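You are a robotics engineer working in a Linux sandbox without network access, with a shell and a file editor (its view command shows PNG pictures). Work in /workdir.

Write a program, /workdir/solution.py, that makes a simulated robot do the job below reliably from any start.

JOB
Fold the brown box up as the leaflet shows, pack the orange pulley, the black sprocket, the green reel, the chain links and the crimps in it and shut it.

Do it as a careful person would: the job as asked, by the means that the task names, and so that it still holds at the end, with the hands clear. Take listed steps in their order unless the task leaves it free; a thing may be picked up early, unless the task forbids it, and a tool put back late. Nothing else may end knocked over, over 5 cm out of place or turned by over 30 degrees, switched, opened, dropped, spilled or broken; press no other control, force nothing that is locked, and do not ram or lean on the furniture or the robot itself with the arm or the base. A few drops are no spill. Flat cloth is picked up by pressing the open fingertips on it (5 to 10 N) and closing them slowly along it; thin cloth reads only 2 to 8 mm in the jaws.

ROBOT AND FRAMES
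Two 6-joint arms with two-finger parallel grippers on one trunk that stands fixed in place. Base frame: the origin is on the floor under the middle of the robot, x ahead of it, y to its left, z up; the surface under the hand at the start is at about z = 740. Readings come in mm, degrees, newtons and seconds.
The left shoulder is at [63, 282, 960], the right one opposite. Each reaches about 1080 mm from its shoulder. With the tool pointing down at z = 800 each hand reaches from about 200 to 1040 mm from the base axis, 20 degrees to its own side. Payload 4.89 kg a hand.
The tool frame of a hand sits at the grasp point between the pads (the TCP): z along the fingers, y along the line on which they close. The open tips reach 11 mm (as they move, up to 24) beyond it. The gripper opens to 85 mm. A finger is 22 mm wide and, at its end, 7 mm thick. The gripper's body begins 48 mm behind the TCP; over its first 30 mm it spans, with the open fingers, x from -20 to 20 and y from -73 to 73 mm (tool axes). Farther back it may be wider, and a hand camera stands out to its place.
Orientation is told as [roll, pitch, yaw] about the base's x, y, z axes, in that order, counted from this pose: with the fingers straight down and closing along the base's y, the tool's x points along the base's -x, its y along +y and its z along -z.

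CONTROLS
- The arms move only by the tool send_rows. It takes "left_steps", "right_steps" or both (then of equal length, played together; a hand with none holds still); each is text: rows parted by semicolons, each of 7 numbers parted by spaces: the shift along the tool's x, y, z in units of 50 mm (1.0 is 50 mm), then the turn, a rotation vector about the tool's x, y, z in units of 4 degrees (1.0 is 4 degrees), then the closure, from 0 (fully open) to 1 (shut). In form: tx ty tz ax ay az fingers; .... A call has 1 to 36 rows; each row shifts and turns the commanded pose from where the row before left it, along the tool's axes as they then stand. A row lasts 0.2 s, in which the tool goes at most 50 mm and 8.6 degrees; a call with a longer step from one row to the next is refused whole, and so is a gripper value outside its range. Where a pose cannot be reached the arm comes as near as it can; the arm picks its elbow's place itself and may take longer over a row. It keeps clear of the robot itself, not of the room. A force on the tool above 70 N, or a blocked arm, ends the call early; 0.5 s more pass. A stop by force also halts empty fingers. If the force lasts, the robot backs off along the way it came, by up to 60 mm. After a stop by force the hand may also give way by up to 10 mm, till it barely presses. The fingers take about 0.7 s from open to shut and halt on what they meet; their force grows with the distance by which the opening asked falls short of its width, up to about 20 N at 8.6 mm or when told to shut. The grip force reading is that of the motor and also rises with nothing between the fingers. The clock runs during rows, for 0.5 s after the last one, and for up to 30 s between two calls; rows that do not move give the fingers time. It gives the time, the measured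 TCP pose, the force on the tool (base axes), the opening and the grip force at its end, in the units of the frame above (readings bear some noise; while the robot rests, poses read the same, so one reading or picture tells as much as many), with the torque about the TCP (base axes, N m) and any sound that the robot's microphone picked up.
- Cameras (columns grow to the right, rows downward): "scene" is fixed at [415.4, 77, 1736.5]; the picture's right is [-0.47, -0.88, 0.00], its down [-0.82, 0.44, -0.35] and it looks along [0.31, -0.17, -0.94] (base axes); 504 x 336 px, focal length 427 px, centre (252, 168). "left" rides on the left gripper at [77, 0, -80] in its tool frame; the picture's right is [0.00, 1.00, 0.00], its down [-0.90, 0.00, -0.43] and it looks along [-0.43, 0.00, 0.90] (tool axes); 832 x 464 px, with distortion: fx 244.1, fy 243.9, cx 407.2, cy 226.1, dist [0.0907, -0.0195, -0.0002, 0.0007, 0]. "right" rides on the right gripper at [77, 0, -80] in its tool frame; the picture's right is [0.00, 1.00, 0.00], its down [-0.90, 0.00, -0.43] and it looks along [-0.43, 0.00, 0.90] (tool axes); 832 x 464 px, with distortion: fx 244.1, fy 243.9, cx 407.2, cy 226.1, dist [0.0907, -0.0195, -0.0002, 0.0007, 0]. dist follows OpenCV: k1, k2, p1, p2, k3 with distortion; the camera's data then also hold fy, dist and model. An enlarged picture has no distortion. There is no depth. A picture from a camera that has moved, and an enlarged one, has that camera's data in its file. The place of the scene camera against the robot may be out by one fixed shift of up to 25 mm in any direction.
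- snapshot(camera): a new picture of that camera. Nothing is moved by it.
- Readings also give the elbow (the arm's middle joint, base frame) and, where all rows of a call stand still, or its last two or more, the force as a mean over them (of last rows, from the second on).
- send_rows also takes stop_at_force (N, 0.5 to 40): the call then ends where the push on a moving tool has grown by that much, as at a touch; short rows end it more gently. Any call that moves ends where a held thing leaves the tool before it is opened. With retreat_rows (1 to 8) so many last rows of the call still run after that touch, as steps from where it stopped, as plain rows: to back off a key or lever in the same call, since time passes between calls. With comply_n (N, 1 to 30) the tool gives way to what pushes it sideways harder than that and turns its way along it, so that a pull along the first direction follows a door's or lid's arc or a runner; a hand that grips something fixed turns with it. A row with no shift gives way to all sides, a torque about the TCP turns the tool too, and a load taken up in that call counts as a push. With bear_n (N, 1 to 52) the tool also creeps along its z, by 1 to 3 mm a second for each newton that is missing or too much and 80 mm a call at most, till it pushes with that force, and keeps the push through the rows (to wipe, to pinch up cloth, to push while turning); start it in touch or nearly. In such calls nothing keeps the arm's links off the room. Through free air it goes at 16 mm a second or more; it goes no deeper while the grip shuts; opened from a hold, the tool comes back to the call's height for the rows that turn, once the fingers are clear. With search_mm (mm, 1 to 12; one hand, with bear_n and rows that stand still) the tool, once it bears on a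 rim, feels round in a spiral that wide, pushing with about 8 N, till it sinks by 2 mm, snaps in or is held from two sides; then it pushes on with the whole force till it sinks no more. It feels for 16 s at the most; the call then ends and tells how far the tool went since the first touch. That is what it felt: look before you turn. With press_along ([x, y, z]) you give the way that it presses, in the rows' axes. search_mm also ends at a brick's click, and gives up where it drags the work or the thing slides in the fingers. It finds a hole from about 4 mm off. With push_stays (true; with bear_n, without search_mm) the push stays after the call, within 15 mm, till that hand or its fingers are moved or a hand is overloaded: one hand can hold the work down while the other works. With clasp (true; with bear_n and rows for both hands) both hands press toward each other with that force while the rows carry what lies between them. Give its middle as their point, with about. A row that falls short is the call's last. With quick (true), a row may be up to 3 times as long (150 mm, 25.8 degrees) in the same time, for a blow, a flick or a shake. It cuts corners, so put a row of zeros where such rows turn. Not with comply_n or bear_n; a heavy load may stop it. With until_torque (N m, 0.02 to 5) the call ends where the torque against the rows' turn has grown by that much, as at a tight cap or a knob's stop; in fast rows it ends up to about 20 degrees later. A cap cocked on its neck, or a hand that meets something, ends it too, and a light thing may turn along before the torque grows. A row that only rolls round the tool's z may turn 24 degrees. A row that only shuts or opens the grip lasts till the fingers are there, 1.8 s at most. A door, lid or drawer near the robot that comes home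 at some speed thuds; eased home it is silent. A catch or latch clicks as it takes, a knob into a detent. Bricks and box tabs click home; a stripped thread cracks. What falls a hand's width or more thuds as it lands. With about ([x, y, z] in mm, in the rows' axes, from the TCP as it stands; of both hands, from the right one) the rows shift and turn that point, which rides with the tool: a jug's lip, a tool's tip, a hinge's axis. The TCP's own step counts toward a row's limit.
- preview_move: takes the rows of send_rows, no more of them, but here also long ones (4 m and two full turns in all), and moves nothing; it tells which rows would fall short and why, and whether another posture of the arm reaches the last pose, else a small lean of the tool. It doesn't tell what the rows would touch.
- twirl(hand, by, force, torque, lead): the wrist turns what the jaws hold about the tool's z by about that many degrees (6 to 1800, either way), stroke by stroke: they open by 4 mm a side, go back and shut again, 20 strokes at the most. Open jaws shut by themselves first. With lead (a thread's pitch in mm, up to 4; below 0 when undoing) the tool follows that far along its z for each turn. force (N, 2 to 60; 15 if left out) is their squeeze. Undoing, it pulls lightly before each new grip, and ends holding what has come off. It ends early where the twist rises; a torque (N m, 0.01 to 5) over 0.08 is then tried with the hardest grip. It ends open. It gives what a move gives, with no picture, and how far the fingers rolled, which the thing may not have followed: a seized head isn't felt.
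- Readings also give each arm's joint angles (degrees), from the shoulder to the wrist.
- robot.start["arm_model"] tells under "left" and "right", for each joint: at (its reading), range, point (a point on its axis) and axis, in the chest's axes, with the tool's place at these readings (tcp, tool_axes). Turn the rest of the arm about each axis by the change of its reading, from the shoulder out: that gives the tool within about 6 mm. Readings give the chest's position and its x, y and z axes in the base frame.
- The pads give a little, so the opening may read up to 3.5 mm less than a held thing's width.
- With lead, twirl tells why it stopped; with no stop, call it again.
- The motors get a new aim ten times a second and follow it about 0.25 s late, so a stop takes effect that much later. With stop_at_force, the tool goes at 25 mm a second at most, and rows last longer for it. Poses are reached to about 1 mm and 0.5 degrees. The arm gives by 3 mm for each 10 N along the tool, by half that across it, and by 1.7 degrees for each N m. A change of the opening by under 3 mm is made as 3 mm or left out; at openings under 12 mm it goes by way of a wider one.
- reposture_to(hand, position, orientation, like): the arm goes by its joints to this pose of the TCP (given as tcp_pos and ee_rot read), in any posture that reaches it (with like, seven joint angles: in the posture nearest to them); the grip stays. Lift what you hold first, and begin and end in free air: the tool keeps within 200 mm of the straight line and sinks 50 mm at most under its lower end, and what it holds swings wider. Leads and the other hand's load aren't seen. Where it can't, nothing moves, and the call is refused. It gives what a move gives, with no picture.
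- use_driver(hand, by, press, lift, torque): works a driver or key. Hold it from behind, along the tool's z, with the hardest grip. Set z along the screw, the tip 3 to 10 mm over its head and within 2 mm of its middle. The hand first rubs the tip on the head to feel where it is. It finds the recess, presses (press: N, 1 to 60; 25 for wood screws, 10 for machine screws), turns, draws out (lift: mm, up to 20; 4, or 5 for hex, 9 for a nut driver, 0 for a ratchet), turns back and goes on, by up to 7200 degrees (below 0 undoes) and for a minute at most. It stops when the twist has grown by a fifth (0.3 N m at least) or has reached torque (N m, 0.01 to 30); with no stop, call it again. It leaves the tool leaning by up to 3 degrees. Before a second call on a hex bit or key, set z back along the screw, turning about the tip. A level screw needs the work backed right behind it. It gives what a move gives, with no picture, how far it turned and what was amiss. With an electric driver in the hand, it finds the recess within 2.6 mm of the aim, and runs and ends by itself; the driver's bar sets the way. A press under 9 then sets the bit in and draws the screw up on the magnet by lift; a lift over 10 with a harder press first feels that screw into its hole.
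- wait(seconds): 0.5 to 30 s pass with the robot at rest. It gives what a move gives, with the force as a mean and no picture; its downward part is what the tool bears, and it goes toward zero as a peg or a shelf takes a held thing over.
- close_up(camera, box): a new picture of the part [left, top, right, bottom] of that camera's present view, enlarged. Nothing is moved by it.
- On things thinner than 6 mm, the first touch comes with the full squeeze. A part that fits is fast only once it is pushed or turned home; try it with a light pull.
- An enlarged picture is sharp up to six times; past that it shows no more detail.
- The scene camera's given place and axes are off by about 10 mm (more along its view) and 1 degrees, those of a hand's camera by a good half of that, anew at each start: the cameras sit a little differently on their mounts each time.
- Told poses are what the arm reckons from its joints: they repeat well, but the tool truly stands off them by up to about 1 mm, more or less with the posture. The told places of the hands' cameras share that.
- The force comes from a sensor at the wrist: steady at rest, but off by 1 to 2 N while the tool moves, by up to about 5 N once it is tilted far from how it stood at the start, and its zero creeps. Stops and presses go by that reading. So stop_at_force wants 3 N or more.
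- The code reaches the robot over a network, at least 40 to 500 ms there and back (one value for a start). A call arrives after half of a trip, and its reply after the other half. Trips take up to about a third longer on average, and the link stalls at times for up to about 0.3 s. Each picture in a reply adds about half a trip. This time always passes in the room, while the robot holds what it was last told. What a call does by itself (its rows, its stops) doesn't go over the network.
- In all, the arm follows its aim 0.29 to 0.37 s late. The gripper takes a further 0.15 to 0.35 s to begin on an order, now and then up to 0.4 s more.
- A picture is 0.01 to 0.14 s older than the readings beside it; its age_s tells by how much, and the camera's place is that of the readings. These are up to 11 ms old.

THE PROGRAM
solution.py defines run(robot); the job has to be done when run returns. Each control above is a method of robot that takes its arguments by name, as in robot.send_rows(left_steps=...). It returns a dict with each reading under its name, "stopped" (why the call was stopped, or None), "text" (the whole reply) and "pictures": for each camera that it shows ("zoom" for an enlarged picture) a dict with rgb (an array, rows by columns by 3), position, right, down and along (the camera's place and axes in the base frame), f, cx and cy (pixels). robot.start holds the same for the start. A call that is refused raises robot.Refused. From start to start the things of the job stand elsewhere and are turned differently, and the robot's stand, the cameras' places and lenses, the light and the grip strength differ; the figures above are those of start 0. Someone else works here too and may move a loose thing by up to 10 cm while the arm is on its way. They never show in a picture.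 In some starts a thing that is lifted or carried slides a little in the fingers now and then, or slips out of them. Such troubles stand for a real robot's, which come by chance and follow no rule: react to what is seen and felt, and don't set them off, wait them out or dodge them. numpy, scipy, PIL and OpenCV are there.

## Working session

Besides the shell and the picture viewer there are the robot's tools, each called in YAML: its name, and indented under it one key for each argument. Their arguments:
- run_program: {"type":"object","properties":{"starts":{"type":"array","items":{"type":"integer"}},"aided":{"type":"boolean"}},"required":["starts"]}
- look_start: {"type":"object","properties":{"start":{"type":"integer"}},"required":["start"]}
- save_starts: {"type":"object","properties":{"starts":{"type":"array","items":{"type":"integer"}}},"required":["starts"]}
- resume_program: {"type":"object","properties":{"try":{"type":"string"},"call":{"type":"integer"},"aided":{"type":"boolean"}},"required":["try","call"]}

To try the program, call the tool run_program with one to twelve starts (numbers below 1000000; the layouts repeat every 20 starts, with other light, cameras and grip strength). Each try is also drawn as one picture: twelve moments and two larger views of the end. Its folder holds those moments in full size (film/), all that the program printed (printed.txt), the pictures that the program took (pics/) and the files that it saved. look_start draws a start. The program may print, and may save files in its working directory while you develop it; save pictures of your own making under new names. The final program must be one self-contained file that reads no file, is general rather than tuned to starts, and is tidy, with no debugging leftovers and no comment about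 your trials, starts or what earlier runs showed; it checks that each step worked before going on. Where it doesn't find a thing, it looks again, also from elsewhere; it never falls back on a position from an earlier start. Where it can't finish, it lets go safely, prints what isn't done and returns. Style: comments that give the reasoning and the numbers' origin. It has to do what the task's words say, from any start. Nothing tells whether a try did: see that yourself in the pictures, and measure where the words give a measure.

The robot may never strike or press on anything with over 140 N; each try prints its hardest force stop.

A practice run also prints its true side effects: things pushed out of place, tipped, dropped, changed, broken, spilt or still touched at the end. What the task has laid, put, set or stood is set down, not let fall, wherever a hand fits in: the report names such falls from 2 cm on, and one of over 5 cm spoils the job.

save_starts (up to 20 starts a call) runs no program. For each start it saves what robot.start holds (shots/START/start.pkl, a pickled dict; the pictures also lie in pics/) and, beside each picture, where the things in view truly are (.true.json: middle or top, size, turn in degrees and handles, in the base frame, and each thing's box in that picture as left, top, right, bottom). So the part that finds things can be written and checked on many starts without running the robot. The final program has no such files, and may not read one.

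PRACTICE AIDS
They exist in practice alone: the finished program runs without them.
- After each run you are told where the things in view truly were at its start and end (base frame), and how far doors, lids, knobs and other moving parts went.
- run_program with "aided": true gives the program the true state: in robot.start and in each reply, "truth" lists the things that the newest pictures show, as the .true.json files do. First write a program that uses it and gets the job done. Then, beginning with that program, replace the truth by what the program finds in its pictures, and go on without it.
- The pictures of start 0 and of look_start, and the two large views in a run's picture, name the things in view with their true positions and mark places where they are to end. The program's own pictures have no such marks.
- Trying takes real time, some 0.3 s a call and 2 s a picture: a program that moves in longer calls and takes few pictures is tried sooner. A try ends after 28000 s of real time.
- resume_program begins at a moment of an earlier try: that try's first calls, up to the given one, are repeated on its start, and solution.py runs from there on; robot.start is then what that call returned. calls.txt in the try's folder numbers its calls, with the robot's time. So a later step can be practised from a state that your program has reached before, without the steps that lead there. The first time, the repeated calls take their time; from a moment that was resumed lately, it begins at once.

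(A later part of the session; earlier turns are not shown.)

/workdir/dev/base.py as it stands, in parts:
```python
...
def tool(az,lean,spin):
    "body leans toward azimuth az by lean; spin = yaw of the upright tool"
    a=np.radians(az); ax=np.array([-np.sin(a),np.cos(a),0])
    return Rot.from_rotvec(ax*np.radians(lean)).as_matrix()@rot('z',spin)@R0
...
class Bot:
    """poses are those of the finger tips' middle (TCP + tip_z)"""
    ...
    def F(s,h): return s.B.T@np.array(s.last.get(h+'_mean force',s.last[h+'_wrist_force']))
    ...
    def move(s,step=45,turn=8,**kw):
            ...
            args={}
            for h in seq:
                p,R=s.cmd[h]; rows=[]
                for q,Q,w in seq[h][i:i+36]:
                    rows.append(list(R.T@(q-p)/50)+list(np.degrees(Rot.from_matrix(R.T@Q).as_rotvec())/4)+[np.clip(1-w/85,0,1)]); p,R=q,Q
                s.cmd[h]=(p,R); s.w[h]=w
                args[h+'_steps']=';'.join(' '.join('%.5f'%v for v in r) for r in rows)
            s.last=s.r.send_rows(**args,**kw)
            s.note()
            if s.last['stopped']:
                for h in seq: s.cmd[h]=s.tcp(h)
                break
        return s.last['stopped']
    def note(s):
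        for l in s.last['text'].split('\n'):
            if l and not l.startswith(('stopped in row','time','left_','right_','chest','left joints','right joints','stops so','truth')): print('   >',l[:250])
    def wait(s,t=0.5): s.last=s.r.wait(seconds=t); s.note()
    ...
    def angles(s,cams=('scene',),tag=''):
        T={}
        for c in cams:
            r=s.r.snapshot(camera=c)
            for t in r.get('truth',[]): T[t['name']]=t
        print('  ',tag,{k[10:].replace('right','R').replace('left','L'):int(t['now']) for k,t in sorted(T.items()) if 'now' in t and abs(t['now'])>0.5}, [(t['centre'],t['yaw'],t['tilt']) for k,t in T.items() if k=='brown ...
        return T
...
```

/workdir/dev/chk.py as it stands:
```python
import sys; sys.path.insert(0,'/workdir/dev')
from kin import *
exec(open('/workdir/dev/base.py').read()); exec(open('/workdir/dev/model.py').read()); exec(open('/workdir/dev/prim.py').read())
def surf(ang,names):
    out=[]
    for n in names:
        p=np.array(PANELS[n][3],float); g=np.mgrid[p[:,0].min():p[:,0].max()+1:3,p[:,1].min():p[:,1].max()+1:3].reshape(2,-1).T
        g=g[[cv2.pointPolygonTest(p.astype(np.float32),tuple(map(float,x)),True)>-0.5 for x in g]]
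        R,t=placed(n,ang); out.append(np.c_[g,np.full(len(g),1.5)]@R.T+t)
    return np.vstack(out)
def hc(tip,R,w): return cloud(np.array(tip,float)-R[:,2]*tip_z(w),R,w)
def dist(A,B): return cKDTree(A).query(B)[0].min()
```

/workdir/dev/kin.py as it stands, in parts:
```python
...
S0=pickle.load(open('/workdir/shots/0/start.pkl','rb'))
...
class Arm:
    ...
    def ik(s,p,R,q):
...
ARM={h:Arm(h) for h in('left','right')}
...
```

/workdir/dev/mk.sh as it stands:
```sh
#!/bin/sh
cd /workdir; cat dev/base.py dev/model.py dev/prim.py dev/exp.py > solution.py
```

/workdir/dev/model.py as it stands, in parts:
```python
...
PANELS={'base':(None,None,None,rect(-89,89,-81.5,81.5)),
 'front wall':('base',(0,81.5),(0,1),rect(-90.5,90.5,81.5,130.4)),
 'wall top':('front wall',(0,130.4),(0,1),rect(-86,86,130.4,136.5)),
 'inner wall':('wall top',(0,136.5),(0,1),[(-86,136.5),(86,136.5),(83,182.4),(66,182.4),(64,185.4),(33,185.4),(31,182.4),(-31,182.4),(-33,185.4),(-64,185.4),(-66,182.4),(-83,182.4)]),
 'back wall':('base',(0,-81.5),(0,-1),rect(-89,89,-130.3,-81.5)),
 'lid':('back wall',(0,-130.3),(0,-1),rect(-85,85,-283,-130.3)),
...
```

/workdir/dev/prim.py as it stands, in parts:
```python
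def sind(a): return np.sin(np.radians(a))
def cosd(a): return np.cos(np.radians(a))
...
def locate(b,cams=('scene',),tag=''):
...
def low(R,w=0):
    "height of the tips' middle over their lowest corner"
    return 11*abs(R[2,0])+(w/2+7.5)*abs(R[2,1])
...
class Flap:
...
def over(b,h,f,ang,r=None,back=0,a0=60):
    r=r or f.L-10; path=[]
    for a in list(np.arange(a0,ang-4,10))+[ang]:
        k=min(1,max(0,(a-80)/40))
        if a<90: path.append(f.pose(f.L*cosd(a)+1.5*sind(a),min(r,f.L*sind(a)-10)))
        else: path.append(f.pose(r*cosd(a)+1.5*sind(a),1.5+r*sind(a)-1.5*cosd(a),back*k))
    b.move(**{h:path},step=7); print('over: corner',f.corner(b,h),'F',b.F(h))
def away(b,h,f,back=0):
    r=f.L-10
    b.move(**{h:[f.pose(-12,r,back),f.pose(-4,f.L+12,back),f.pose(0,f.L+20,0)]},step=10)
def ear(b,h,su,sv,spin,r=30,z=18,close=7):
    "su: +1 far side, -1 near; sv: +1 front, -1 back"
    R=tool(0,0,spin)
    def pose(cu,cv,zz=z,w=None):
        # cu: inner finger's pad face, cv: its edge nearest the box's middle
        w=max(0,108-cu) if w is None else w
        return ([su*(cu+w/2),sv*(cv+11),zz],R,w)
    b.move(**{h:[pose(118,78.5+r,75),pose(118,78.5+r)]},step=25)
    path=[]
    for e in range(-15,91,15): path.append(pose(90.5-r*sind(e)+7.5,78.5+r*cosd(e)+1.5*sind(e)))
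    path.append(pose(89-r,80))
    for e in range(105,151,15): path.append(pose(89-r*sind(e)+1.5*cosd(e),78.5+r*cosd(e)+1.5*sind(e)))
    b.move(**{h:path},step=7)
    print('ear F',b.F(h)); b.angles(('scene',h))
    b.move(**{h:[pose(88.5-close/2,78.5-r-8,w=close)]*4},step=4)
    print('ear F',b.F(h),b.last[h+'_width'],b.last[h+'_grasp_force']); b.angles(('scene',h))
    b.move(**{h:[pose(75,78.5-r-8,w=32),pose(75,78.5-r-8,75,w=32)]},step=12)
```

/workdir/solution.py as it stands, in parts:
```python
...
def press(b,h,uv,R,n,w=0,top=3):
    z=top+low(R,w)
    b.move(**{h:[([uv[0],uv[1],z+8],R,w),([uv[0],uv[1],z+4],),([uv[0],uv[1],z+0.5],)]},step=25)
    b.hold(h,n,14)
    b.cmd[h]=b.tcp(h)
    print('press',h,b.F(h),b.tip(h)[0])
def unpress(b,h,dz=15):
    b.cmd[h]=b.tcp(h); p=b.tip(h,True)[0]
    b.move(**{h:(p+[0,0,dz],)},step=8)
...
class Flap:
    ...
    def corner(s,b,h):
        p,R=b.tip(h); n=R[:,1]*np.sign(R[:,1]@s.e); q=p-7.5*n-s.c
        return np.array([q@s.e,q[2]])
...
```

```bash
cd /workdir; cut -c1-220 runs/015_start3/printed.txt; cat runs/015_start3/calls.txt | tr '\n' ';'
```

```text
    {} [([745.0, -199.0, 741.0], -180.0, 0)]
    {} [([704.0, -188.0, 742.0], -179.0, 0)]
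[ 704.  -188.4  740. ]
press left [-10.3   3.1  38.7] [ 0.4 21.3  4.6]
    {} [([704.0, -189.0, 741.0], -179.0, 0)]
lift: z0 -0.5 [43.4 -0.9] F 13 -> [30.2 30.3] F [-13.9  -1.9   5.9]
    {'R side': 41} [([706.0, -189.0, 741.0], -179.0, 0)]
over: corner [-27.4  34.8] F [ 4.  -0.1 10.8]
    {'R side': 125} [([707.0, -189.0, 741.0], -179.0, 0)]
    {'R side': 63} [([707.0, -189.0, 741.0], -179.0, 0)]
lift: z0 -0.9 [44.1  1.2] F 18 -> [29.6 33.4] F [11.3 -2.7  4.1]
    {'L side': 46, 'R side': 63} [([706.0, -189.0, 741.0], -179.0, 0)]
over: corner [-25.8  34.2] F [-1.6 -0.8  9.5]
    {'L side': 126, 'R side': 63} [([706.0, -189.0, 741.0], -179.0, 0)]
    {'L side': 64, 'R side': 63} [([707.0, -189.0, 741.0], -179.0, 0)]
ear F [ 0.9 -0.6  0.3]
    {'L back ear': 2, 'L side': 79, 'R side': 63} [([711.0, -184.0, 741.0], -175.0, 0)]
ear F [ 8.1 -4.6  0.7] 4.4 13.4
    {'L back ear': 1, 'L side': 92, 'R side': 63} [([710.0, -184.0, 741.0], -175.0, 0)]
    {'L back ear': 1, 'L side': 64, 'R side': 63} [([710.0, -184.0, 741.0], -175.0, 0)]
ear F [-0.6 -4.1  2.4]
    {'L side': 63, 'R back ear': -1, 'R side': 39} [([741.0, -148.0, 741.0], -170.0, 0)]
ear F [-4.3 -4.2  4. ] 7.5 2.0
    {'L side': 63, 'R back ear': -2, 'R side': 29} [([749.0, -143.0, 741.0], -174.0, 0)]
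    {'L side': 63, 'R back ear': -1, 'R side': 51} [([751.0, -141.0, 741.0], -174.0, 0)]
                                                                                                                                                                                                                            
1 0.1 s snapshot;2 2.2 s send_rows;3 3.8 s send_rows;4 7.6 s send_rows;5 9.4 s send_rows;6 12.6 s send_rows;7 12.7 s snapshot;8 14.6 s send_rows;9 16.8 s send_rows;10 20.3 s send_rows;11 20.5 s snapshot;12 23.3 s send_rows;13 24.5 s send_rows;14 26.7 s send_rows;15 31.5 s send_rows;16 31.7 s snapshot;17 34.9 s send_rows;18 35.1 s snapshot;19 37.1 s send_rows;20 37.3 s snapshot;21 39.8 s send_rows;22 41.9 s send_rows;23 43.5 s send_rows;24 45.5 s send_rows;25 50.3 s send_rows;26 50.4 s snapshot;27 53.7 s send_rows;28 53.8 s snapshot;29 55.9 s send_rows;30 56.1 s snapshot;31 58.5 s send_rows;32 62.9 s send_rows;33 63.1 s snapshot;34 63.3 s snapshot;35 66.3 s send_rows;36 66.4 s snapshot;37 66.6 s snapshot;38 68.7 s send_rows;39 68.9 s snapshot;40 69.1 s snapshot;41 71.4 s send_rows;42 73.2 s send_rows;43 78.0 s send_rows;44 78.2 s snapshot;45 78.4 s snapshot;46 80.7 s send_rows;47 80.8 s snapshot;48 81.0 s snapshot;49 84.0 s send_rows;50 84.2 s snapshot;51 84.4 s snapshot;
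```

View /workdir/runs/015_start3/film.png

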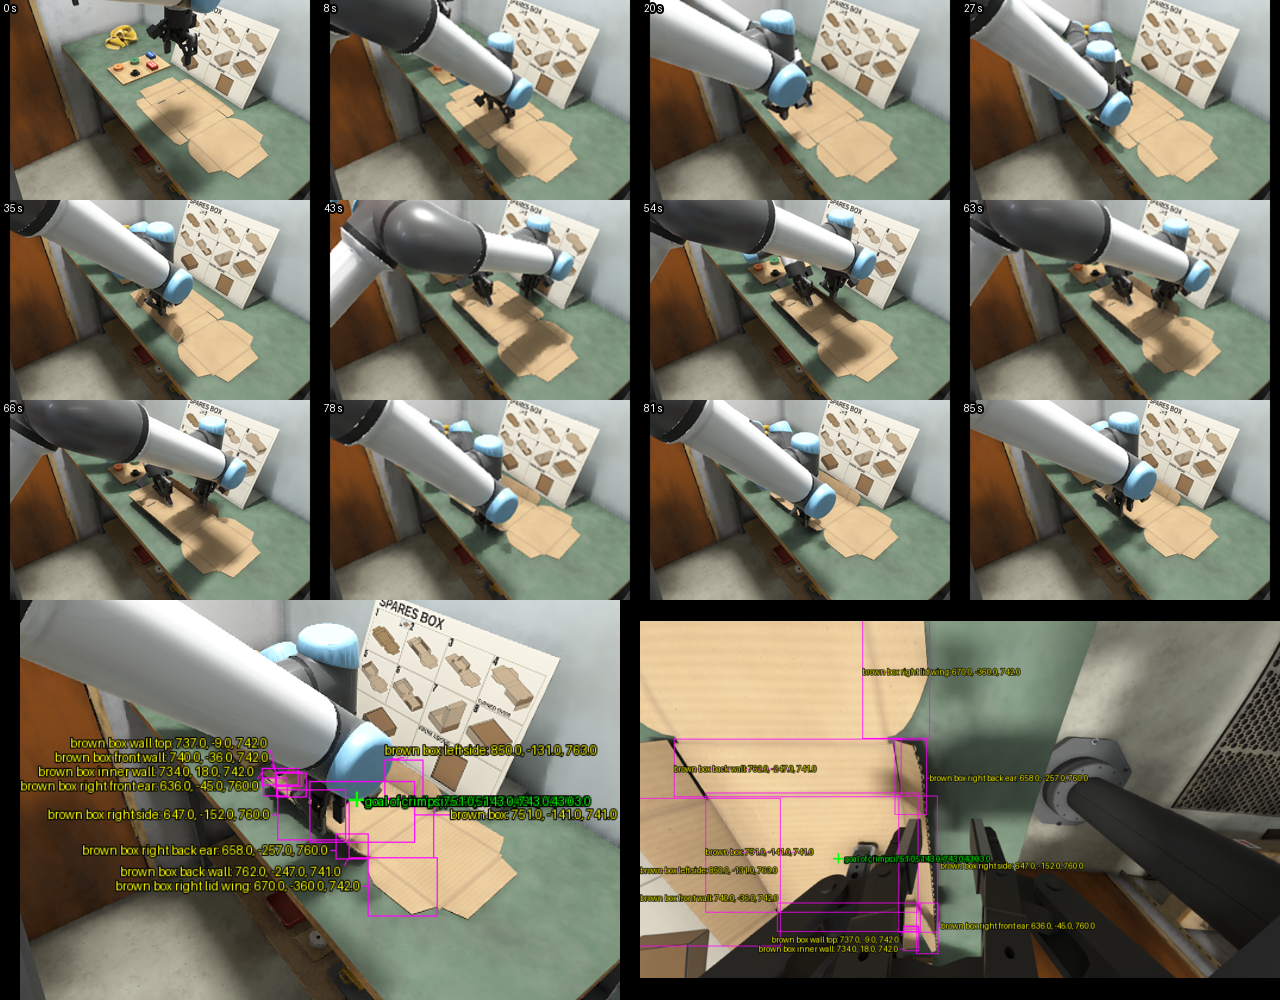

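```bash
cd /workdir; ls runs/015_start3/pics runs/015_start3/film; cat > dev/mont.py <<'EOF'
import sys,cv2,numpy as np
out=sys.argv[1]; cols=int(sys.argv[2]); W=int(sys.argv[3]); ims=[]
for f in sys.argv[4:]:
    im=cv2.imread(f); im=cv2.resize(im,(W,int(W*im.shape[0]/im.shape[1])),interpolation=cv2.INTER_AREA if W<im.shape[1] else cv2.INTER_CUBIC)
    cv2.putText(im,f.split('/')[-1][:-4],(4,14),0,0.5,(0,255,255),1); ims.append(im)
H=max(i.shape[0] for i in ims); ims=[np.pad(i,((0,H-i.shape[0]),(0,0),(0,0))) for i in ims]
while len(ims)%cols: ims.append(ims[0]*0)
cv2.imwrite(out,np.vstack([np.hstack(ims[i:i+cols]) for i in range(0,len(ims),cols)]))
EOF
python3 dev/mont.py pics/m.png 2 700 runs/015_start3/pics/034_right.png runs/015_start3/pics/037_right.png runs/015_start3/pics/040_right.png runs/015_start3/pics/045_right.png
```

```text
runs/015_start3/film:
00_0s.png
01_8s.png
02_20s.png
03_27s.png
04_35s.png
05_43s.png
06_54s.png
07_63s.png
08_66s.png
09_78s.png
10_81s.png
11_85s.png

runs/015_start3/pics:
000_left.json
000_left.png
000_right.json
000_right.png
000_scene.json
000_scene.png
001_scene.json
001_scene.png
008_scene.json
008_scene.png
013_scene.json
013_scene.png
019_scene.json
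019_scene.png
021_scene.json
021_scene.png
023_scene.json
023_scene.png
031_scene.json
031_scene.png
033_scene.json
033_scene.png
035_scene.json
035_scene.png
039_scene.json
039_scene.png
040_right.json
040_right.png
042_scene.json
042_scene.png
043_right.json
043_right.png
045_scene.json
045_scene.png
046_right.json
046_right.png
051_scene.json
051_scene.png
052_right.json
052_right.png
054_scene.json
054_scene.png
055_right.json
055_right.png
057_scene.json
057_scene.png
058_right.json
058_right.png[ WARN:0@0.007] global loadsave.cpp:275 findDecoder imread_('runs/015_start3/pics/034_right.png'): can't open/read file: check file path/integrity
Traceback (most recent call last):
  File "/workdir/dev/mont.py", line 4, in <module>
    im=cv2.imread(f); im=cv2.resize(im,(W,int(W*im.shape[0]/im.shape[1])),interpolation=cv2.INTER_AREA if W<im.shape[1] else cv2.INTER_CUBIC)
                                                ^^^^^^^^
AttributeError: 'NoneType' object has no attribute 'shape'
```

View /workdir/pics/m.png

```text
The path /workdir/pics/m.png does not exist. Please provide a valid path.
```

```bash
cd /workdir; python3 dev/mont.py pics/m.png 2 700 runs/015_start3/pics/0{40,43,46,52}_right.png
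```

```text
(no output)
```

View /workdir/pics/m.png

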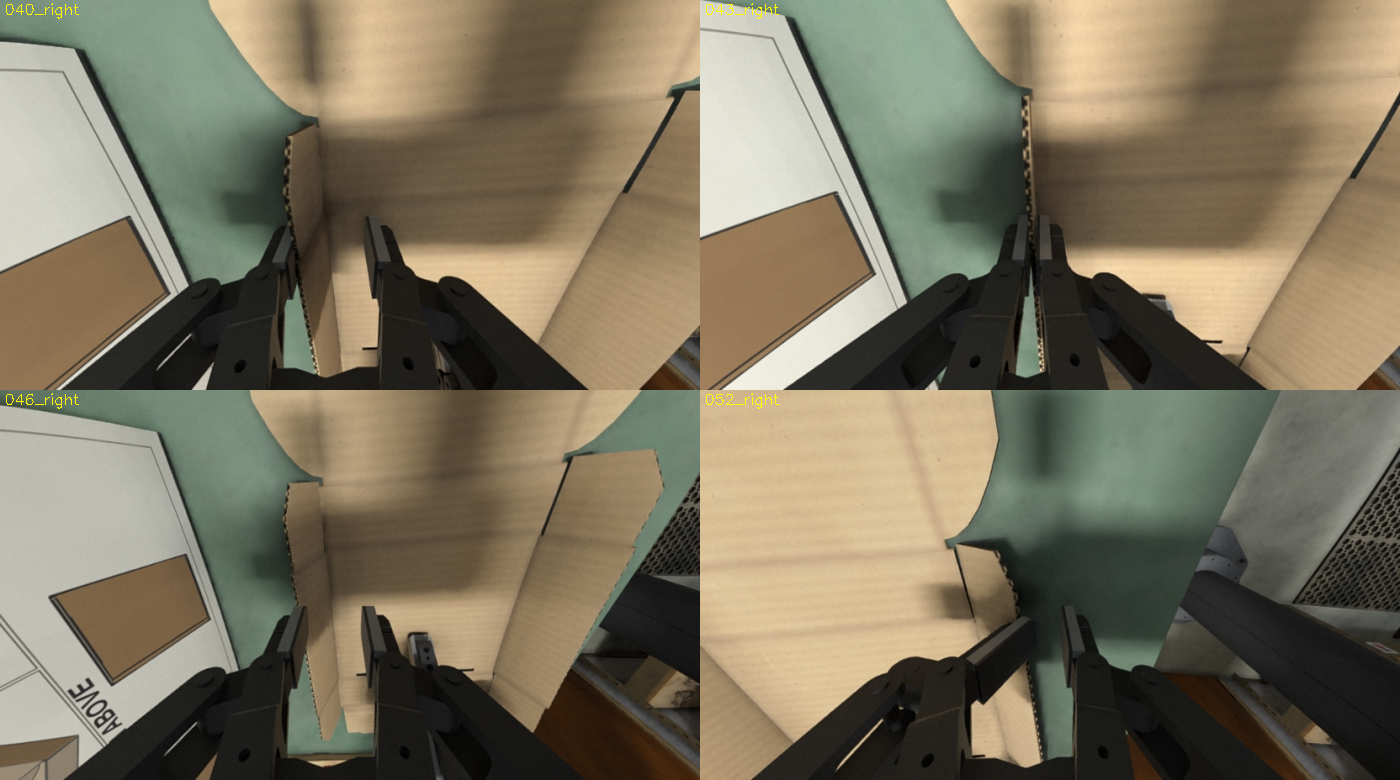

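```bash
cd /workdir; python3 - <<'EOF'
import re
s=open('dev/base.py').read()
s=s.replace("""            s.note()
            if s.last['stopped']:
""","""            s.note()
            if s.last['stopped']:
                if 'stop_at_force' not in kw: print('STOP',s.last['stopped'])
""")
open('dev/base.py','w').write(s)
s=open('dev/prim.py').read()
s=s[:s.index('def ear(')]+'''def ear(b,h,su,sv,spin,r=30,z=18,close=7):
    "su: +1 far side, -1 near; sv: +1 front, -1 back"
    R=tool(0,0,spin)
    def pose(cu,cv,zz=z,w=0):
        # cu: inner finger's pad face, cv: its edge nearest the box's middle
        return ([su*(cu+w/2),sv*(cv+11),zz],R,w)
    b.move(**{h:[pose(128,78.5+r,75),pose(128,78.5+r)]},step=25)
    path=[]
    for e in range(-15,76,15): path.append(pose(90.5-r*sind(e)+7.5,78.5+r*cosd(e)+1.5*sind(e)))
    b.move(**{h:path},step=7)
    print('ear F',b.F(h)); b.angles(('scene',h))
    cu=98-r*sind(75); cv=80+r*cosd(75)
    path=[pose(89-r,cv,w=8),pose(89-r,cv,w=116-89+r)]
    for e in range(90,151,15): cu=89-r*sind(e)+1.5*cosd(e); path.append(pose(cu,78.5+r*cosd(e)+1.5*sind(e),w=116-cu-max(0,e-105)/3))
    b.move(**{h:path},step=7)
    print('ear F',b.F(h)); b.angles(('scene',h))
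    b.move(**{h:[pose(88-close/2,78.5-r-8,w=close)]*4},step=4)
    print('ear F',b.F(h),b.last[h+'_width'],b.last[h+'_grasp_force']); b.angles(('scene',h))
    b.move(**{h:[pose(70,78.5-r-8,w=42),pose(70,78.5-r-8,75,w=42)]},step=12)
'''
open('dev/prim.py','w').write(s)
EOF
cat > dev/exp.py <<'EOF'
def run(robot):
    b=Bot(robot); locate(b)
    f=Flap((89,-20),0,48,90); h='right'
    for k,(ang,t) in enumerate([(135,0),(135,0),(135,15),(145,0),(155,0)]):
        b.move(right=[f.pose(35,65),f.pose(35,35)],step=20)
        over(b,h,f,ang,a0=80)
        if t: b.wait(t)
        b.angles((h,)); away(b,h,f); b.angles((h,))
    locate(b)
    ear(b,'right',1,-1,90); locate(b,('scene','right'))
    b.move(right=[([90,-110,90],),([-100,-110,90],None,0)])
    ear(b,'right',-1,-1,90); locate(b,('scene','right'))
    print(' '*1500)
EOF
dev/mk.sh; python3 dev/fake.py solution.py 3 697 -185 0 | grep '!!'
```

```text
(no output)
```

resume_program:
  try: "015_start3"
  call: 30
  aided: true

```text
start 3: the program ran to its end; ended at 142 s after 55 calls; force stops 0; side effects: spares box is still touched; picture: runs/016_start3/film.png
truly, at the start (base frame, mm): brown box middle [745.0, -199.0, 741.0], turned -180.0 degrees; orange pulley middle [665.0, 170.0, 758.0], turned -90.0 degrees; brown box inside top [745.0, -200.0, 743.0], turned -180.0 degrees; black sprocket middle [705.0, 90.0, 758.0], turned -90.0 degrees; green reel middle [750.0, 170.0, 759.0], turned -90.0 degrees; chain links middle [795.0, 90.0, 759.0], turned -90.0 degrees; crimps middle [840.0, 170.0, 759.0], turned -90.0 degrees; brown box right side middle [632.0, -199.0, 741.0], turned to 0.0 degrees (shut 90.0, open 0.0); brown box back wall middle [745.0, -305.0, 741.0], turned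 to -0.0 degrees (shut 90.0, open 0.0); brown box right back ear middle [632.0, -304.0, 741.0], turned to 0.0 degrees (shut 90.0, open 0.0); brown box front wall middle [745.0, -93.0, 741.0], turned to -0.0 degrees (shut 90.0, open 0.0); brown box right front ear middle [631.0, -92.0, 741.0], turned to -0.0 degrees (shut 90.0, open 0.0); brown box wall top middle [744.0, -66.0, 741.0], turned to -0.0 degrees (shut 90.0, open 0.0); brown box left side middle [858.0, -198.0, 741.0], turned to 0.0 degrees (shut 90.0, open 0.0); brown box inner wall middle [744.0, -39.0, 741.0], turned to 0.0 degrees (shut 90.0, open 0.0); brown box left back ear middle [858.0, -304.0, 741.0], turned to 0.0 degrees (shut 90.0, open 0.0)
truly, at the end (base frame, mm): brown box middle [707.0, -189.0, 741.0], turned -179.0 degrees; orange pulley middle [665.0, 170.0, 758.0], turned -90.0 degrees; brown box inside top [707.0, -190.0, 743.0], turned -179.0 degrees; black sprocket middle [705.0, 90.0, 758.0], turned -90.0 degrees; green reel middle [750.0, 170.0, 759.0], turned -90.0 degrees; chain links middle [795.0, 90.0, 759.0], turned -90.0 degrees; crimps middle [840.0, 170.0, 759.0], turned -90.0 degrees; brown box right back ear middle [632.0, -266.0, 775.0], turned to 94.8 degrees (shut 90.0, open 0.0); brown box front wall middle [705.0, -83.0, 742.0], turned to 0.0 degrees (shut 90.0, open 0.0); brown box right side middle [607.0, -191.0, 763.0], turned to 61.2 degrees (shut 90.0, open 0.0); brown box wall top middle [705.0, -56.0, 742.0], turned to -0.0 degrees (shut 90.0, open 0.0); brown box left side middle [803.0, -187.0, 765.0], turned to 74.2 degrees (shut 90.0, open 0.0); brown box left front ear middle [801.0, -79.0, 764.0], turned to -1.7 degrees (shut 90.0, open 0.0); brown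 box right front ear middle [604.0, -83.0, 763.0], turned to 0.1 degrees (shut 90.0, open 0.0); brown box inner wall middle [704.0, -29.0, 742.0], turned to -0.0 degrees (shut 90.0, open 0.0); brown box left back ear middle [778.0, -263.0, 772.0], turned to 96.1 degrees (shut 90.0, open 0.0)
truly, parts that move: brown box right side turns from 90 (shut) to 0 (open) degrees: 0 at the start, 0 to 125.3 on the way, 61.2 at the end; brown box back wall turns from 90 (shut) to 0 (open) degrees: -0 at the start, -0 to -0 on the way, 0 at the end; brown box right back ear turns from 90 (shut) to 0 (open) degrees: 0 at the start, 0 to 172 on the way, 94.8 at the end; brown box front wall turns from 90 (shut) to 0 (open) degrees: -0 at the start, -0 to 0.1 on the way, 0 at the end; brown box right front ear turns from 90 (shut) to 0 (open) degrees: -0 at the start, -0 to 0.1 on the way, 0.1 at the end; brown box wall top turns from 90 (shut) to 0 (open) degrees: -0 at the start, -0 to -0 on the way, -0 at the end; brown box left side turns from 90 (shut) to 0 (open) degrees: 0 at the start, 0 to 141.4 on the way, 74.2 at the end; brown box inner wall turns from 90 (shut) to 0 (open) degrees: 0 at the start, 0 to 0 on the way, -0 at the end
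'L front ear': -1, 'L side': 89, 'R side': 63} [([707.0, -189.0, 741.0], -179.0, 0)]
ear F [ 0.8 -0.4  0.7]
    {'L back ear': 144, 'L front ear': -1, 'L side': 76, 'R side': 63} [([707.0, -189.0, 741.0], -179.0, 0)]
ear F [-3.3 -0.1  0.6] 8.3 11.5
    {'L back ear': 172, 'L front ear': -1, 'L side': 88, 'R side': 63} [([707.0, -189.0, 741.0], -179.0, 0)]
    {'L back ear': 96, 'L front ear': -1, 'L side': 74, 'R side': 63} [([707.0, -189.0, 741.0], -179.0, 0)]
ear F [-0.1 -0.4  0.4]
    {'L front ear': -1, 'L side': 74, 'R back ear': 75, 'R side': 83} [([707.0, -189.0, 741.0], -179.0, 0)]
ear F [ 0.2 -1.7  0.5]
    {'L front ear': -1, 'L side': 74, 'R back ear': 142, 'R side': 78} [([707.0, -189.0, 741.0], -179.0, 0)]
ear F [ -1.5 -12.3   1. ] 7.5 12.1
    {'L front ear': -1, 'L side': 74, 'R back ear': 172, 'R side': 89} [([707.0, -189.0, 741.0], -179.0, 0)]
    {'L back ear': 96, 'L front ear': -1, 'L side': 74, 'R back ear': 94, 'R side': 61} [([707.0, -189.0, 741.0], -179.0, 0)]
```

```bash
cd /workdir; cat > dev/last.sh <<'EOF'
#!/bin/sh
cd /workdir; d=$(ls -d runs/* | tail -1); echo $d; cut -c1-${1:-230} $d/printed.txt | grep -v '^ *$'
EOF
chmod +x dev/last.sh; dev/last.sh
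```

```text
runs/016_start3
    {'L side': 64, 'R side': 63} [([707.0, -189.0, 741.0], -179.0, 0)]
over: corner [-25.3  30.5] F [2.6 0.9 2.4]
    {'L side': 129, 'R side': 63} [([707.0, -189.0, 741.0], -179.0, 0)]
    {'L side': 68, 'R side': 63} [([707.0, -189.0, 741.0], -179.0, 0)]
over: corner [-24.9  30. ] F [ 2.5 -0.6  2.2]
    {'L side': 129, 'R side': 63} [([707.0, -189.0, 741.0], -179.0, 0)]
    {'L side': 71, 'R side': 63} [([707.0, -189.0, 741.0], -179.0, 0)]
over: corner [-25.   30.1] F [ 3.5 -0.2  2. ]
    {'L side': 130, 'R side': 63} [([707.0, -189.0, 741.0], -179.0, 0)]
    {'L side': 77, 'R side': 63} [([707.0, -189.0, 741.0], -179.0, 0)]
over: corner [-28.7  26.7] F [4.3 0.1 5.5]
    {'L back ear': -3, 'L front ear': -3, 'L side': 136, 'R side': 63} [([707.0, -189.0, 741.0], -179.0, 0)]
    {'L back ear': -1, 'L front ear': -1, 'L side': 78, 'R side': 63} [([707.0, -189.0, 741.0], -179.0, 0)]
over: corner [-30.9  24. ] F [ 5.4 -0.3  9.2]
    {'L back ear': -13, 'L front ear': -13, 'L side': 141, 'R side': 63} [([707.0, -189.0, 741.0], -179.0, 0)]
    {'L back ear': -1, 'L front ear': -1, 'L side': 81, 'R side': 63} [([707.0, -189.0, 741.0], -179.0, 0)]
    {'L back ear': -1, 'L front ear': -1, 'L side': 81, 'R side': 63} [([707.0, -189.0, 741.0], -179.0, 0)]
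ear F [ 1.1 -1.6  0.3]
    {'L back ear': 73, 'L front ear': -1, 'L side': 89, 'R side': 63} [([707.0, -189.0, 741.0], -179.0, 0)]
ear F [ 0.8 -0.4  0.7]
    {'L back ear': 144, 'L front ear': -1, 'L side': 76, 'R side': 63} [([707.0, -189.0, 741.0], -179.0, 0)]
ear F [-3.3 -0.1  0.6] 8.3 11.5
    {'L back ear': 172, 'L front ear': -1, 'L side': 88, 'R side': 63} [([707.0, -189.0, 741.0], -179.0, 0)]
    {'L back ear': 96, 'L front ear': -1, 'L side': 74, 'R side': 63} [([707.0, -189.0, 741.0], -179.0, 0)]
ear F [-0.1 -0.4  0.4]
    {'L front ear': -1, 'L side': 74, 'R back ear': 75, 'R side': 83} [([707.0, -189.0, 741.0], -179.0, 0)]
ear F [ 0.2 -1.7  0.5]
    {'L front ear': -1, 'L side': 74, 'R back ear': 142, 'R side': 78} [([707.0, -189.0, 741.0], -179.0, 0)]
ear F [ -1.5 -12.3   1. ] 7.5 12.1
    {'L front ear': -1, 'L side': 74, 'R back ear': 172, 'R side': 89} [([707.0, -189.0, 741.0], -179.0, 0)]
    {'L back ear': 96, 'L front ear': -1, 'L side': 74, 'R back ear': 94, 'R side': 61} [([707.0, -189.0, 741.0], -179.0, 0)]
```

```bash
cd /workdir; python3 - <<'EOF'
exec(open('/workdir/dev/chk.py').read())
names=[n for n in PANELS if 'side' in n or 'ear' in n]
S=np.vstack([surf({'left side':a,'right side':a,'left back ear':e,'right back ear':e,'left front ear':f,'right front ear':f},names) for a in (62,75,90) for e in (88,100) for f in (0,90)])
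Rr=tool(0,0,-90); R1=tool(0,0,0)
E=np.vstack([hc([s*u,v,z],Rr,w) for s in(1,-1) for u,v,z,w in((69,98,18,0),(88,91,18,57),(88,64,18,28),(88,52,18,7),(91,52,18,42))])
F=np.vstack([hc([0,v,z],R1,w) for v,z,w in((50,53,0),(75,53,55),(75,25,55),(78,22,9))])
for v0 in (-30,-20,-10):
 for lean in (30,37):
  for spin in (-30,-20,-10,0):
    R=tool(270,lean,spin); C=hc([0,v0,3+low(R)],R,0)
    print(v0,lean,spin,'box %.0f ears %.0f roll %.0f'%(dist(S,C),dist(E,C),dist(F,C)))
EOF
```

```text
-30 30 -30 box 8 ears 17 roll 22
-30 30 -20 box 10 ears 30 roll 19
-30 30 -10 box 15 ears 45 roll 19
-30 30 0 box 16 ears 59 roll 21
-30 37 -30 box 6 ears 31 roll 32
-30 37 -20 box 10 ears 43 roll 29
-30 37 -10 box 14 ears 57 roll 29
-30 37 0 box 15 ears 65 roll 31
-20 30 -30 box 10 ears 7 roll 15
-20 30 -20 box 11 ears 20 roll 11
-20 30 -10 box 14 ears 36 roll 11
-20 30 0 box 19 ears 50 roll 13
-20 37 -30 box 6 ears 21 roll 24
-20 37 -20 box 8 ears 33 roll 21
-20 37 -10 box 14 ears 48 roll 21
-20 37 0 box 16 ears 61 roll 23
-10 30 -30 box 9 ears 1 roll 9
-10 30 -20 box 12 ears 11 roll 3
-10 30 -10 box 15 ears 27 roll 4
-10 30 0 box 20 ears 40 roll 5
-10 37 -30 box 6 ears 11 roll 17
-10 37 -20 box 7 ears 23 roll 13
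-10 37 -10 box 13 ears 39 roll 13
-10 37 0 box 18 ears 53 roll 15
```

```bash
cd /workdir; cat > dev/exp.py <<'EOF'
def run(robot):
    b=Bot(robot); locate(b)
    unpress(b,'left',12)
    RR=tool(270,37,0)
    b.move(left=[([0,90,90],),([0,170,120],tool(0,0,0)),([60,150,110],tool(0,0,-90))],right=[([-90,-80,110],None,0),([-40,-120,120],tool(0,0,0)),([0,-100,110],RR)])
    press(b,'right',(0,-30),RR,48); locate(b)
    ear(b,'left',1,1,-90,close=12); locate(b,('scene','left'))
    b.move(left=[([90,110,95],),([-100,110,95],None,0)])
    ear(b,'left',-1,1,-90,close=12); locate(b,('scene','left'))
    h='left'
    b.move(left=[([-60,140,100],None,0),([0,200,60],tool(0,0,0))])
    f=Flap((0,81.5),90,101,0); L=101
    b.move(**{h:[f.pose(L+7,25),f.pose(L+7,6)]},step=25); b.move(**{h:f.pose(L+7,-4)},step=2.5,stop_at_force=4)
    z0=f.corner(b,h)[1]
    b.move(**{h:f.pose(L-5,z0)},step=3); print(f.corner(b,h),b.F(h))
    for a0,a1 in ((0,15),(15,30),(30,45),(45,60)):
        b.move(**{h:[f.pose(L*cosd(a)-5,z0+(L-a/8)*sind(a)) for a in np.arange(a0+1.5,a1+0.1,1.5)]},step=5); print(f.corner(b,h),b.F(h)); b.angles(('scene',h))
    for s,z in ((15,75),(-5,75),(-25,70),(-32,54)):
        b.move(**{h:f.pose(s,z)},step=6); print(f.corner(b,h),b.F(h)); b.angles(('scene',h))
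    print(' '*1500)
EOF
dev/mk.sh; python3 dev/fake.py solution.py 3 697 -185 0 | grep '!!'
```

```text
  !! call 5 {'l.elbow': 19.4} ['run:194', 'ear:175']
  !! call 8 {'l.elbow': 19.8} ['run:194', 'ear:185']
  !! call 9 {'l.elbow': 10.6} ['run:194', 'ear:187']
```

resume_program:
  try: "016_start3"
  call: 85
  aided: true

```text
start 3: the program ran to its end; ended at 223 s after 61 calls; force stops 0; side effects: spares box is still touched; picture: runs/017_start3/film.png
truly, at the start (base frame, mm): brown box middle [745.0, -199.0, 741.0], turned -180.0 degrees; orange pulley middle [665.0, 170.0, 758.0], turned -90.0 degrees; brown box inside top [745.0, -200.0, 743.0], turned -180.0 degrees; black sprocket middle [705.0, 90.0, 758.0], turned -90.0 degrees; green reel middle [750.0, 170.0, 759.0], turned -90.0 degrees; chain links middle [795.0, 90.0, 759.0], turned -90.0 degrees; crimps middle [840.0, 170.0, 759.0], turned -90.0 degrees; brown box right side middle [632.0, -199.0, 741.0], turned to 0.0 degrees (shut 90.0, open 0.0); brown box back wall middle [745.0, -305.0, 741.0], turned to -0.0 degrees (shut 90.0, open 0.0); brown box right back ear middle [632.0, -304.0, 741.0], turned to 0.0 degrees (shut 90.0, open 0.0); brown box front wall middle [745.0, -93.0, 741.0], turned to -0.0 degrees (shut 90.0, open 0.0); brown box right front ear middle [631.0, -92.0, 741.0], turned to -0.0 degrees (shut 90.0, open 0.0); brown box wall top middle [744.0, -66.0, 741.0], turned to -0.0 degrees (shut 90.0, open 0.0); brown box left side middle [858.0, -198.0, 741.0], turned to 0.0 degrees (shut 90.0, open 0.0); brown box inner wall middle [744.0, -39.0, 741.0], turned to 0.0 degrees (shut 90.0, open 0.0); brown box left back ear middle [858.0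, -304.0, 741.0], turned to 0.0 degrees (shut 90.0, open 0.0)
truly, at the end (base frame, mm): brown box middle [708.0, -183.0, 741.0], turned -179.0 degrees; orange pulley middle [665.0, 170.0, 758.0], turned -90.0 degrees; brown box inside top [708.0, -185.0, 743.0], turned -179.0 degrees; black sprocket middle [705.0, 90.0, 758.0], turned -90.0 degrees; green reel middle [750.0, 170.0, 759.0], turned -90.0 degrees; chain links middle [795.0, 90.0, 759.0], turned -90.0 degrees; crimps middle [840.0, 170.0, 759.0], turned -90.0 degrees; brown box back wall middle [710.0, -289.0, 742.0], turned to 0.0 degrees (shut 90.0, open 0.0); brown box left back ear middle [780.0, -257.0, 772.0], turned to 96.0 degrees (shut 90.0, open 0.0); brown box right back ear middle [633.0, -261.0, 776.0], turned to 94.7 degrees (shut 90.0, open 0.0); brown box left front ear middle [774.0, -106.0, 773.0], turned to 94.9 degrees (shut 90.0, open 0.0); brown box right front ear middle [631.0, -108.0, 777.0], turned to 92.4 degrees (shut 90.0, open 0.0); brown box front wall middle [706.0, -78.0, 742.0], turned to 0.4 degrees (shut 90.0, open 0.0); brown box wall top middle [705.0, -50.0, 742.0], turned to -0.4 degrees (shut 90.0, open 0.0); brown box left side middle [804.0, -181.0, 765.0], turned to 73.9 degrees (shut 90.0, open 0.0); brown box right side middle [607.0, -186.0, 763.0], turned to 60.9 degrees (shut 90.0, open 0.0)
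truly, parts that move: brown box right side turns from 90 (shut) to 0 (open) degrees: 0 at the start, 0 to 89.4 on the way, 60.9 at the end; brown box back wall turns from 90 (shut) to 0 (open) degrees: -0 at the start, -0 to -0 on the way, 0 at the end; brown box right back ear turns from 90 (shut) to 0 (open) degrees: 0 at the start, 0 to 172 on the way, 94.7 at the end; brown box front wall turns from 90 (shut) to 0 (open) degrees: -0 at the start, -0 to 8.8 on the way, 0.4 at the end; brown box right front ear turns from 90 (shut) to 0 (open) degrees: -0 at the start, -0 to 169.4 on the way, 92.4 at the end; brown box wall top turns from 90 (shut) to 0 (open) degrees: -0 at the start, -0.4 to 6.4 on the way, -0.4 at the end; brown box left side turns from 90 (shut) to 0 (open) degrees: 0 at the start, 0 to 141.4 on the way, 73.9 at the end; brown box inner wall turns from 90 (shut) to 0 (open) degrees: 0 at the start, -0.4 to 5.7 on the way, -0.4 at the end
9.0, 0)]
[66.8 67.2] [0.  0.2 0.1]
    {'L back ear': 96, 'L front ear': 94, 'L side': 73, 'R back ear': 94, 'R side': 60} [([708.0, -183.0, 741.0], -179.0, 0)]
[46.3 81.1] [-0.  -0.1  0.2]
    {'L back ear': 96, 'L front ear': 94, 'L side': 73, 'R back ear': 94, 'R side': 60} [([708.0, -183.0, 741.0], -179.0, 0)]
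[15.4 74.7] [ 0.1 -0.2  0. ]
    {'L back ear': 96, 'L front ear': 94, 'L side': 73, 'R back ear': 94, 'R front ear': 92} [([708.0, -183.0, 741.0], -179.0, 0)]
[-4.6 75.2] [-0.4 -0.2  0.2]
    {'L back ear': 96, 'L front ear': 94, 'L side': 73, 'R back ear': 94, 'R front ear': 92, 'R side': 60} [([708.0, -183.0, 741.0], -179.0, 0)]
[-24.3  69.9] [0.  0.  0.2]
    {'L back ear': 96, 'L front ear': 94, 'L side': 73, 'R back ear': 94, 'R front ear': 92, 'R side': 60} [([708.0, -183.0, 741.0], -179.0, 0)]
[-31.6  54.2] [-0.1  0.   0.1]
    {'L back ear': 96, 'L front ear': 94, 'L side': 73, 'R back ear': 94, 'R front ear': 92, 'R side': 60} [([708.0, -183.0, 741.0], -179.0, 0)]
```

```bash
cd /workdir; dev/last.sh; tail -2 runs/016_start3/calls.txt
```

```text
runs/017_start3
    {'L back ear': 96, 'L front ear': -1, 'L side': 74, 'R back ear': 94, 'R side': 61} [([707.0, -189.0, 741.0], -179.0, 0)]
press right [-10.    1.1  40.3] [ -0.1 -29.9   3.8]
    {'L back ear': 96, 'L front ear': -1, 'L side': 74, 'R back ear': 94, 'R side': 61} [([705.0, -182.0, 741.0], -179.0, 0)]
ear F [ 3.9  9.3 14.6]
    {'L back ear': 96, 'L front ear': 73, 'L side': 92, 'R back ear': 94, 'R side': 61} [([706.0, -182.0, 741.0], -179.0, 0)]
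STOP stopped in row 13 (left hand): the held thing left the tool; the commanded pose is now the measured one
ear F [1.3 0.7 2.2]
    {'L back ear': 96, 'L front ear': 142, 'L side': 83, 'R back ear': 94, 'R side': 61} [([707.0, -183.0, 741.0], -179.0, 0)]
ear F [-0.4 -0.2  0.1] 12.5 0.7
    {'L back ear': 96, 'L front ear': 168, 'L side': 85, 'R back ear': 94, 'R side': 61} [([707.0, -183.0, 741.0], -179.0, 0)]
    {'L back ear': 96, 'L front ear': 95, 'L side': 73, 'R back ear': 94, 'R side': 61} [([707.0, -183.0, 741.0], -179.0, 0)]
ear F [-0.8  1.1  0.8]
    {'L back ear': 96, 'L front ear': 95, 'L side': 73, 'R back ear': 94, 'R front ear': 75, 'R side': 86} [([708.0, -183.0, 741.0], -179.0, 0)]
ear F [-0.8  1.3  0.2]
    {'L back ear': 96, 'L front ear': 95, 'L side': 73, 'R back ear': 94, 'R front ear': 145, 'R side': 78} [([708.0, -183.0, 741.0], -179.0, 0)]
ear F [-0.6  2.6  0.2] 12.0 0.9
    {'L back ear': 96, 'L front ear': 95, 'L side': 73, 'R back ear': 94, 'R front ear': 169, 'R side': 86} [([708.0, -183.0, 741.0], -179.0, 0)]
    {'L back ear': 96, 'L front ear': 95, 'L side': 73, 'R back ear': 94, 'R front ear': 92, 'R side': 60} [([708.0, -183.0, 741.0], -179.0, 0)]
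[98.7 -0.4] [-0.2  5.7  1.2]
[94.7 25. ] [1.  5.  0.1]
    {'front wall': 8, 'inner wall': 5, 'L back ear': 96, 'L front ear': 95, 'L side': 73, 'R back ear': 94, 'R front ear': 92, 'R side': 60, 'wall top': 6} [([708.0, -183.0, 741.0], -179.0, 0)]
[82.2 48.1] [-0.8 -0.3 -0.2]
    {'L back ear': 96, 'L front ear': 94, 'L side': 73, 'R back ear': 94, 'R side': 60} [([708.0, -183.0, 741.0], -179.0, 0)]
[66.8 67.2] [0.  0.2 0.1]
    {'L back ear': 96, 'L front ear': 94, 'L side': 73, 'R back ear': 94, 'R side': 60} [([708.0, -183.0, 741.0], -179.0, 0)]
[46.3 81.1] [-0.  -0.1  0.2]
    {'L back ear': 96, 'L front ear': 94, 'L side': 73, 'R back ear': 94, 'R side': 60} [([708.0, -183.0, 741.0], -179.0, 0)]
[15.4 74.7] [ 0.1 -0.2  0. ]
    {'L back ear': 96, 'L front ear': 94, 'L side': 73, 'R back ear': 94, 'R front ear': 92} [([708.0, -183.0, 741.0], -179.0, 0)]
[-4.6 75.2] [-0.4 -0.2  0.2]
    {'L back ear': 96, 'L front ear': 94, 'L side': 73, 'R back ear': 94, 'R front ear': 92, 'R side': 60} [([708.0, -183.0, 741.0], -179.0, 0)]
[-24.3  69.9] [0.  0.  0.2]
    {'L back ear': 96, 'L front ear': 94, 'L side': 73, 'R back ear': 94, 'R front ear': 92, 'R side': 60} [([708.0, -183.0, 741.0], -179.0, 0)]
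[-31.6  54.2] [-0.1  0.   0.1]
    {'L back ear': 96, 'L front ear': 94, 'L side': 73, 'R back ear': 94, 'R front ear': 92, 'R side': 60} [([708.0, -183.0, 741.0], -179.0, 0)]
84 142.0 s snapshot
85 142.2 s snapshot
```

```bash
cd /workdir; python3 - <<'EOF'
exec(open('/workdir/dev/chk.py').read())
import json
for n in range(20):
    T={t['name']:t for c in('scene','left','right') for t in json.load(open(f'/workdir/shots/{n}/pics/000_{c}.true.json'))['things']}
    S=pickle.load(open(f'/workdir/shots/{n}/start.pkl','rb'))
    p=T['orange pulley']['centre']; B=T.get('brown box'); L=T.get('box leaflet')
    print(n,p[0]-665,p[1]-170,'box',B and (B['centre'],B['yaw']%360-180),'leaf',L and (L['centre'],L['yaw']),'chest',S['chest position'],'L',S['left_tcp_pos'],'R',S['right_tcp_pos'])
q0={h:np.array(S0[h+'_joint angles'])[J] for h in ARM}
for h in ARM:
  for z in (765,800):
    out=[]
    for y in (-400,-300,-200,-100,0,100,200):
        best=0; q=q0[h]
        for x in range(500,1100,10):
            q,e=ARM[h].ik(np.array([x,y,z]),tool(0,0,0),q)
            if e<0.2 and q[2]>20: best=x
        out.append((y,best))
    print(h,z,out)
EOF
```

```text
0 0.0 0.0 box ([753.0, -186.0, 741.0], -6.0) leaf ([966.0, -164.0, 885.0], -90.0) chest [0.1, 0.0, 960.1] L [476.7, 294.6, 1048.1] R [721.5, -298.1, 997.4]
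1 0.0 0.0 box ([740.0, -181.0, 741.0], -13.0) leaf None chest [-0.1, -0.0, 959.9] L [582.5, 306.7, 1034.6] R [522.1, -204.4, 1068.3]
2 100.0 0.0 box ([828.0, -193.0, 741.0], 4.0) leaf None chest [0.0, -0.1, 960.0] L [557.5, 233.3, 1053.4] R [620.4, -276.3, 996.2]
3 0.0 0.0 box ([745.0, -199.0, 741.0], 0.0) leaf None chest [0.0, -0.1, 960.1] L [556.8, 273.6, 1053.3] R [690.3, -210.1, 986.6]
4 0.0 0.0 box ([738.0, -177.0, 741.0], -9.0) leaf None chest [0.1, -0.1, 960.0] L [660.2, 274.0, 1076.9] R [597.4, -255.6, 1059.1]
5 0.0 0.0 box ([719.0, -168.0, 741.0], -2.0) leaf ([971.0, -199.0, 885.0], -88.0) chest [0.1, 0.0, 960.0] L [650.8, 377.6, 1025.5] R [703.4, -257.9, 1011.1]
6 0.0 0.0 box ([738.0, -181.0, 741.0], -7.0) leaf None chest [0.0, 0.1, 960.0] L [559.5, 345.1, 1012.3] R [664.2, -232.5, 1026.6]
7 -100.0 50.0 box ([642.0, -109.0, 741.0], 2.0) leaf None chest [0.0, 0.2, 960.2] L [596.1, 345.4, 994.3] R [593.4, -225.1, 999.4]
8 -50.0 0.0 box ([671.0, -188.0, 741.0], -7.0) leaf None chest [0.1, -0.2, 960.1] L [628.9, 313.7, 973.7] R [645.5, -232.4, 1003.2]
9 -100.0 50.0 box ([647.0, -154.0, 741.0], -10.0) leaf None chest [-0.1, -0.1, 959.8] L [627.6, 367.6, 1048.8] R [545.0, -130.2, 990.6]
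10 0.0 0.0 box ([714.0, -189.0, 741.0], -19.0) leaf None chest [0.0, -0.0, 960.1] L [570.5, 295.6, 1012.5] R [631.9, -299.8, 1030.9]
11 0.0 0.0 box ([716.0, -173.0, 741.0], -1.0) leaf None chest [0.1, 0.1, 959.8] L [524.5, 198.0, 986.9] R [606.9, -230.1, 1043.6]
12 0.0 0.0 box ([748.0, -197.0, 741.0], -10.0) leaf None chest [-0.1, 0.1, 960.0] L [570.6, 256.5, 1077.0] R [574.8, -185.7, 1059.6]
13 -50.0 0.0 box ([661.0, -192.0, 741.0], 7.0) leaf ([921.0, -172.0, 885.0], -89.0) chest [-0.0, -0.1, 960.0] L [658.2, 289.1, 1049.3] R [709.8, -329.1, 1008.3]
14 0.0 100.0 box ([738.0, -91.0, 741.0], -21.0) leaf None chest [-0.1, 0.0, 959.9] L [669.7, 375.5, 1062.7] R [614.8, -174.1, 1002.4]
15 -50.0 0.0 box ([686.0, -177.0, 741.0], 8.0) leaf None chest [0.1, -0.1, 960.0] L [527.7, 190.0, 1065.5] R [658.9, -258.4, 1023.5]
16 -100.0 50.0 box ([625.0, -151.0, 741.0], 10.0) leaf ([875.0, -150.0, 885.0], -91.0) chest [0.1, -0.1, 960.0] L [561.9, 279.9, 1051.4] R [602.9, -126.7, 1039.1]
17 0.0 0.0 box ([713.0, -193.0, 741.0], -11.0) leaf None chest [0.0, 0.3, 960.0] L [646.0, 305.7, 975.7] R [663.3, -263.2, 1016.8]
18 0.0 0.0 box ([754.0, -194.0, 741.0], 3.0) leaf None chest [0.1, 0.1, 960.0] L [522.6, 319.1, 1055.7] R [618.4, -219.4, 990.5]
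19 0.0 0.0 box ([721.0, -186.0, 741.0], -13.0) leaf None chest [-0.0, 0.1, 960.1] L [710.9, 317.1, 1029.3] R [671.9, -249.1, 1038.7]
left 765 [(-400, 0), (-300, 620), (-200, 730), (-100, 810), (0, 870), (100, 910), (200, 940)]
left 800 [(-400, 0), (-300, 610), (-200, 720), (-100, 800), (0, 860), (100, 910), (200, 940)]
right 765 [(-400, 970), (-300, 960), (-200, 940), (-100, 910), (0, 870), (100, 810), (200, 730)]
right 800 [(-400, 970), (-300, 960), (-200, 940), (-100, 910), (0, 860), (100, 800), (200, 720)]
```

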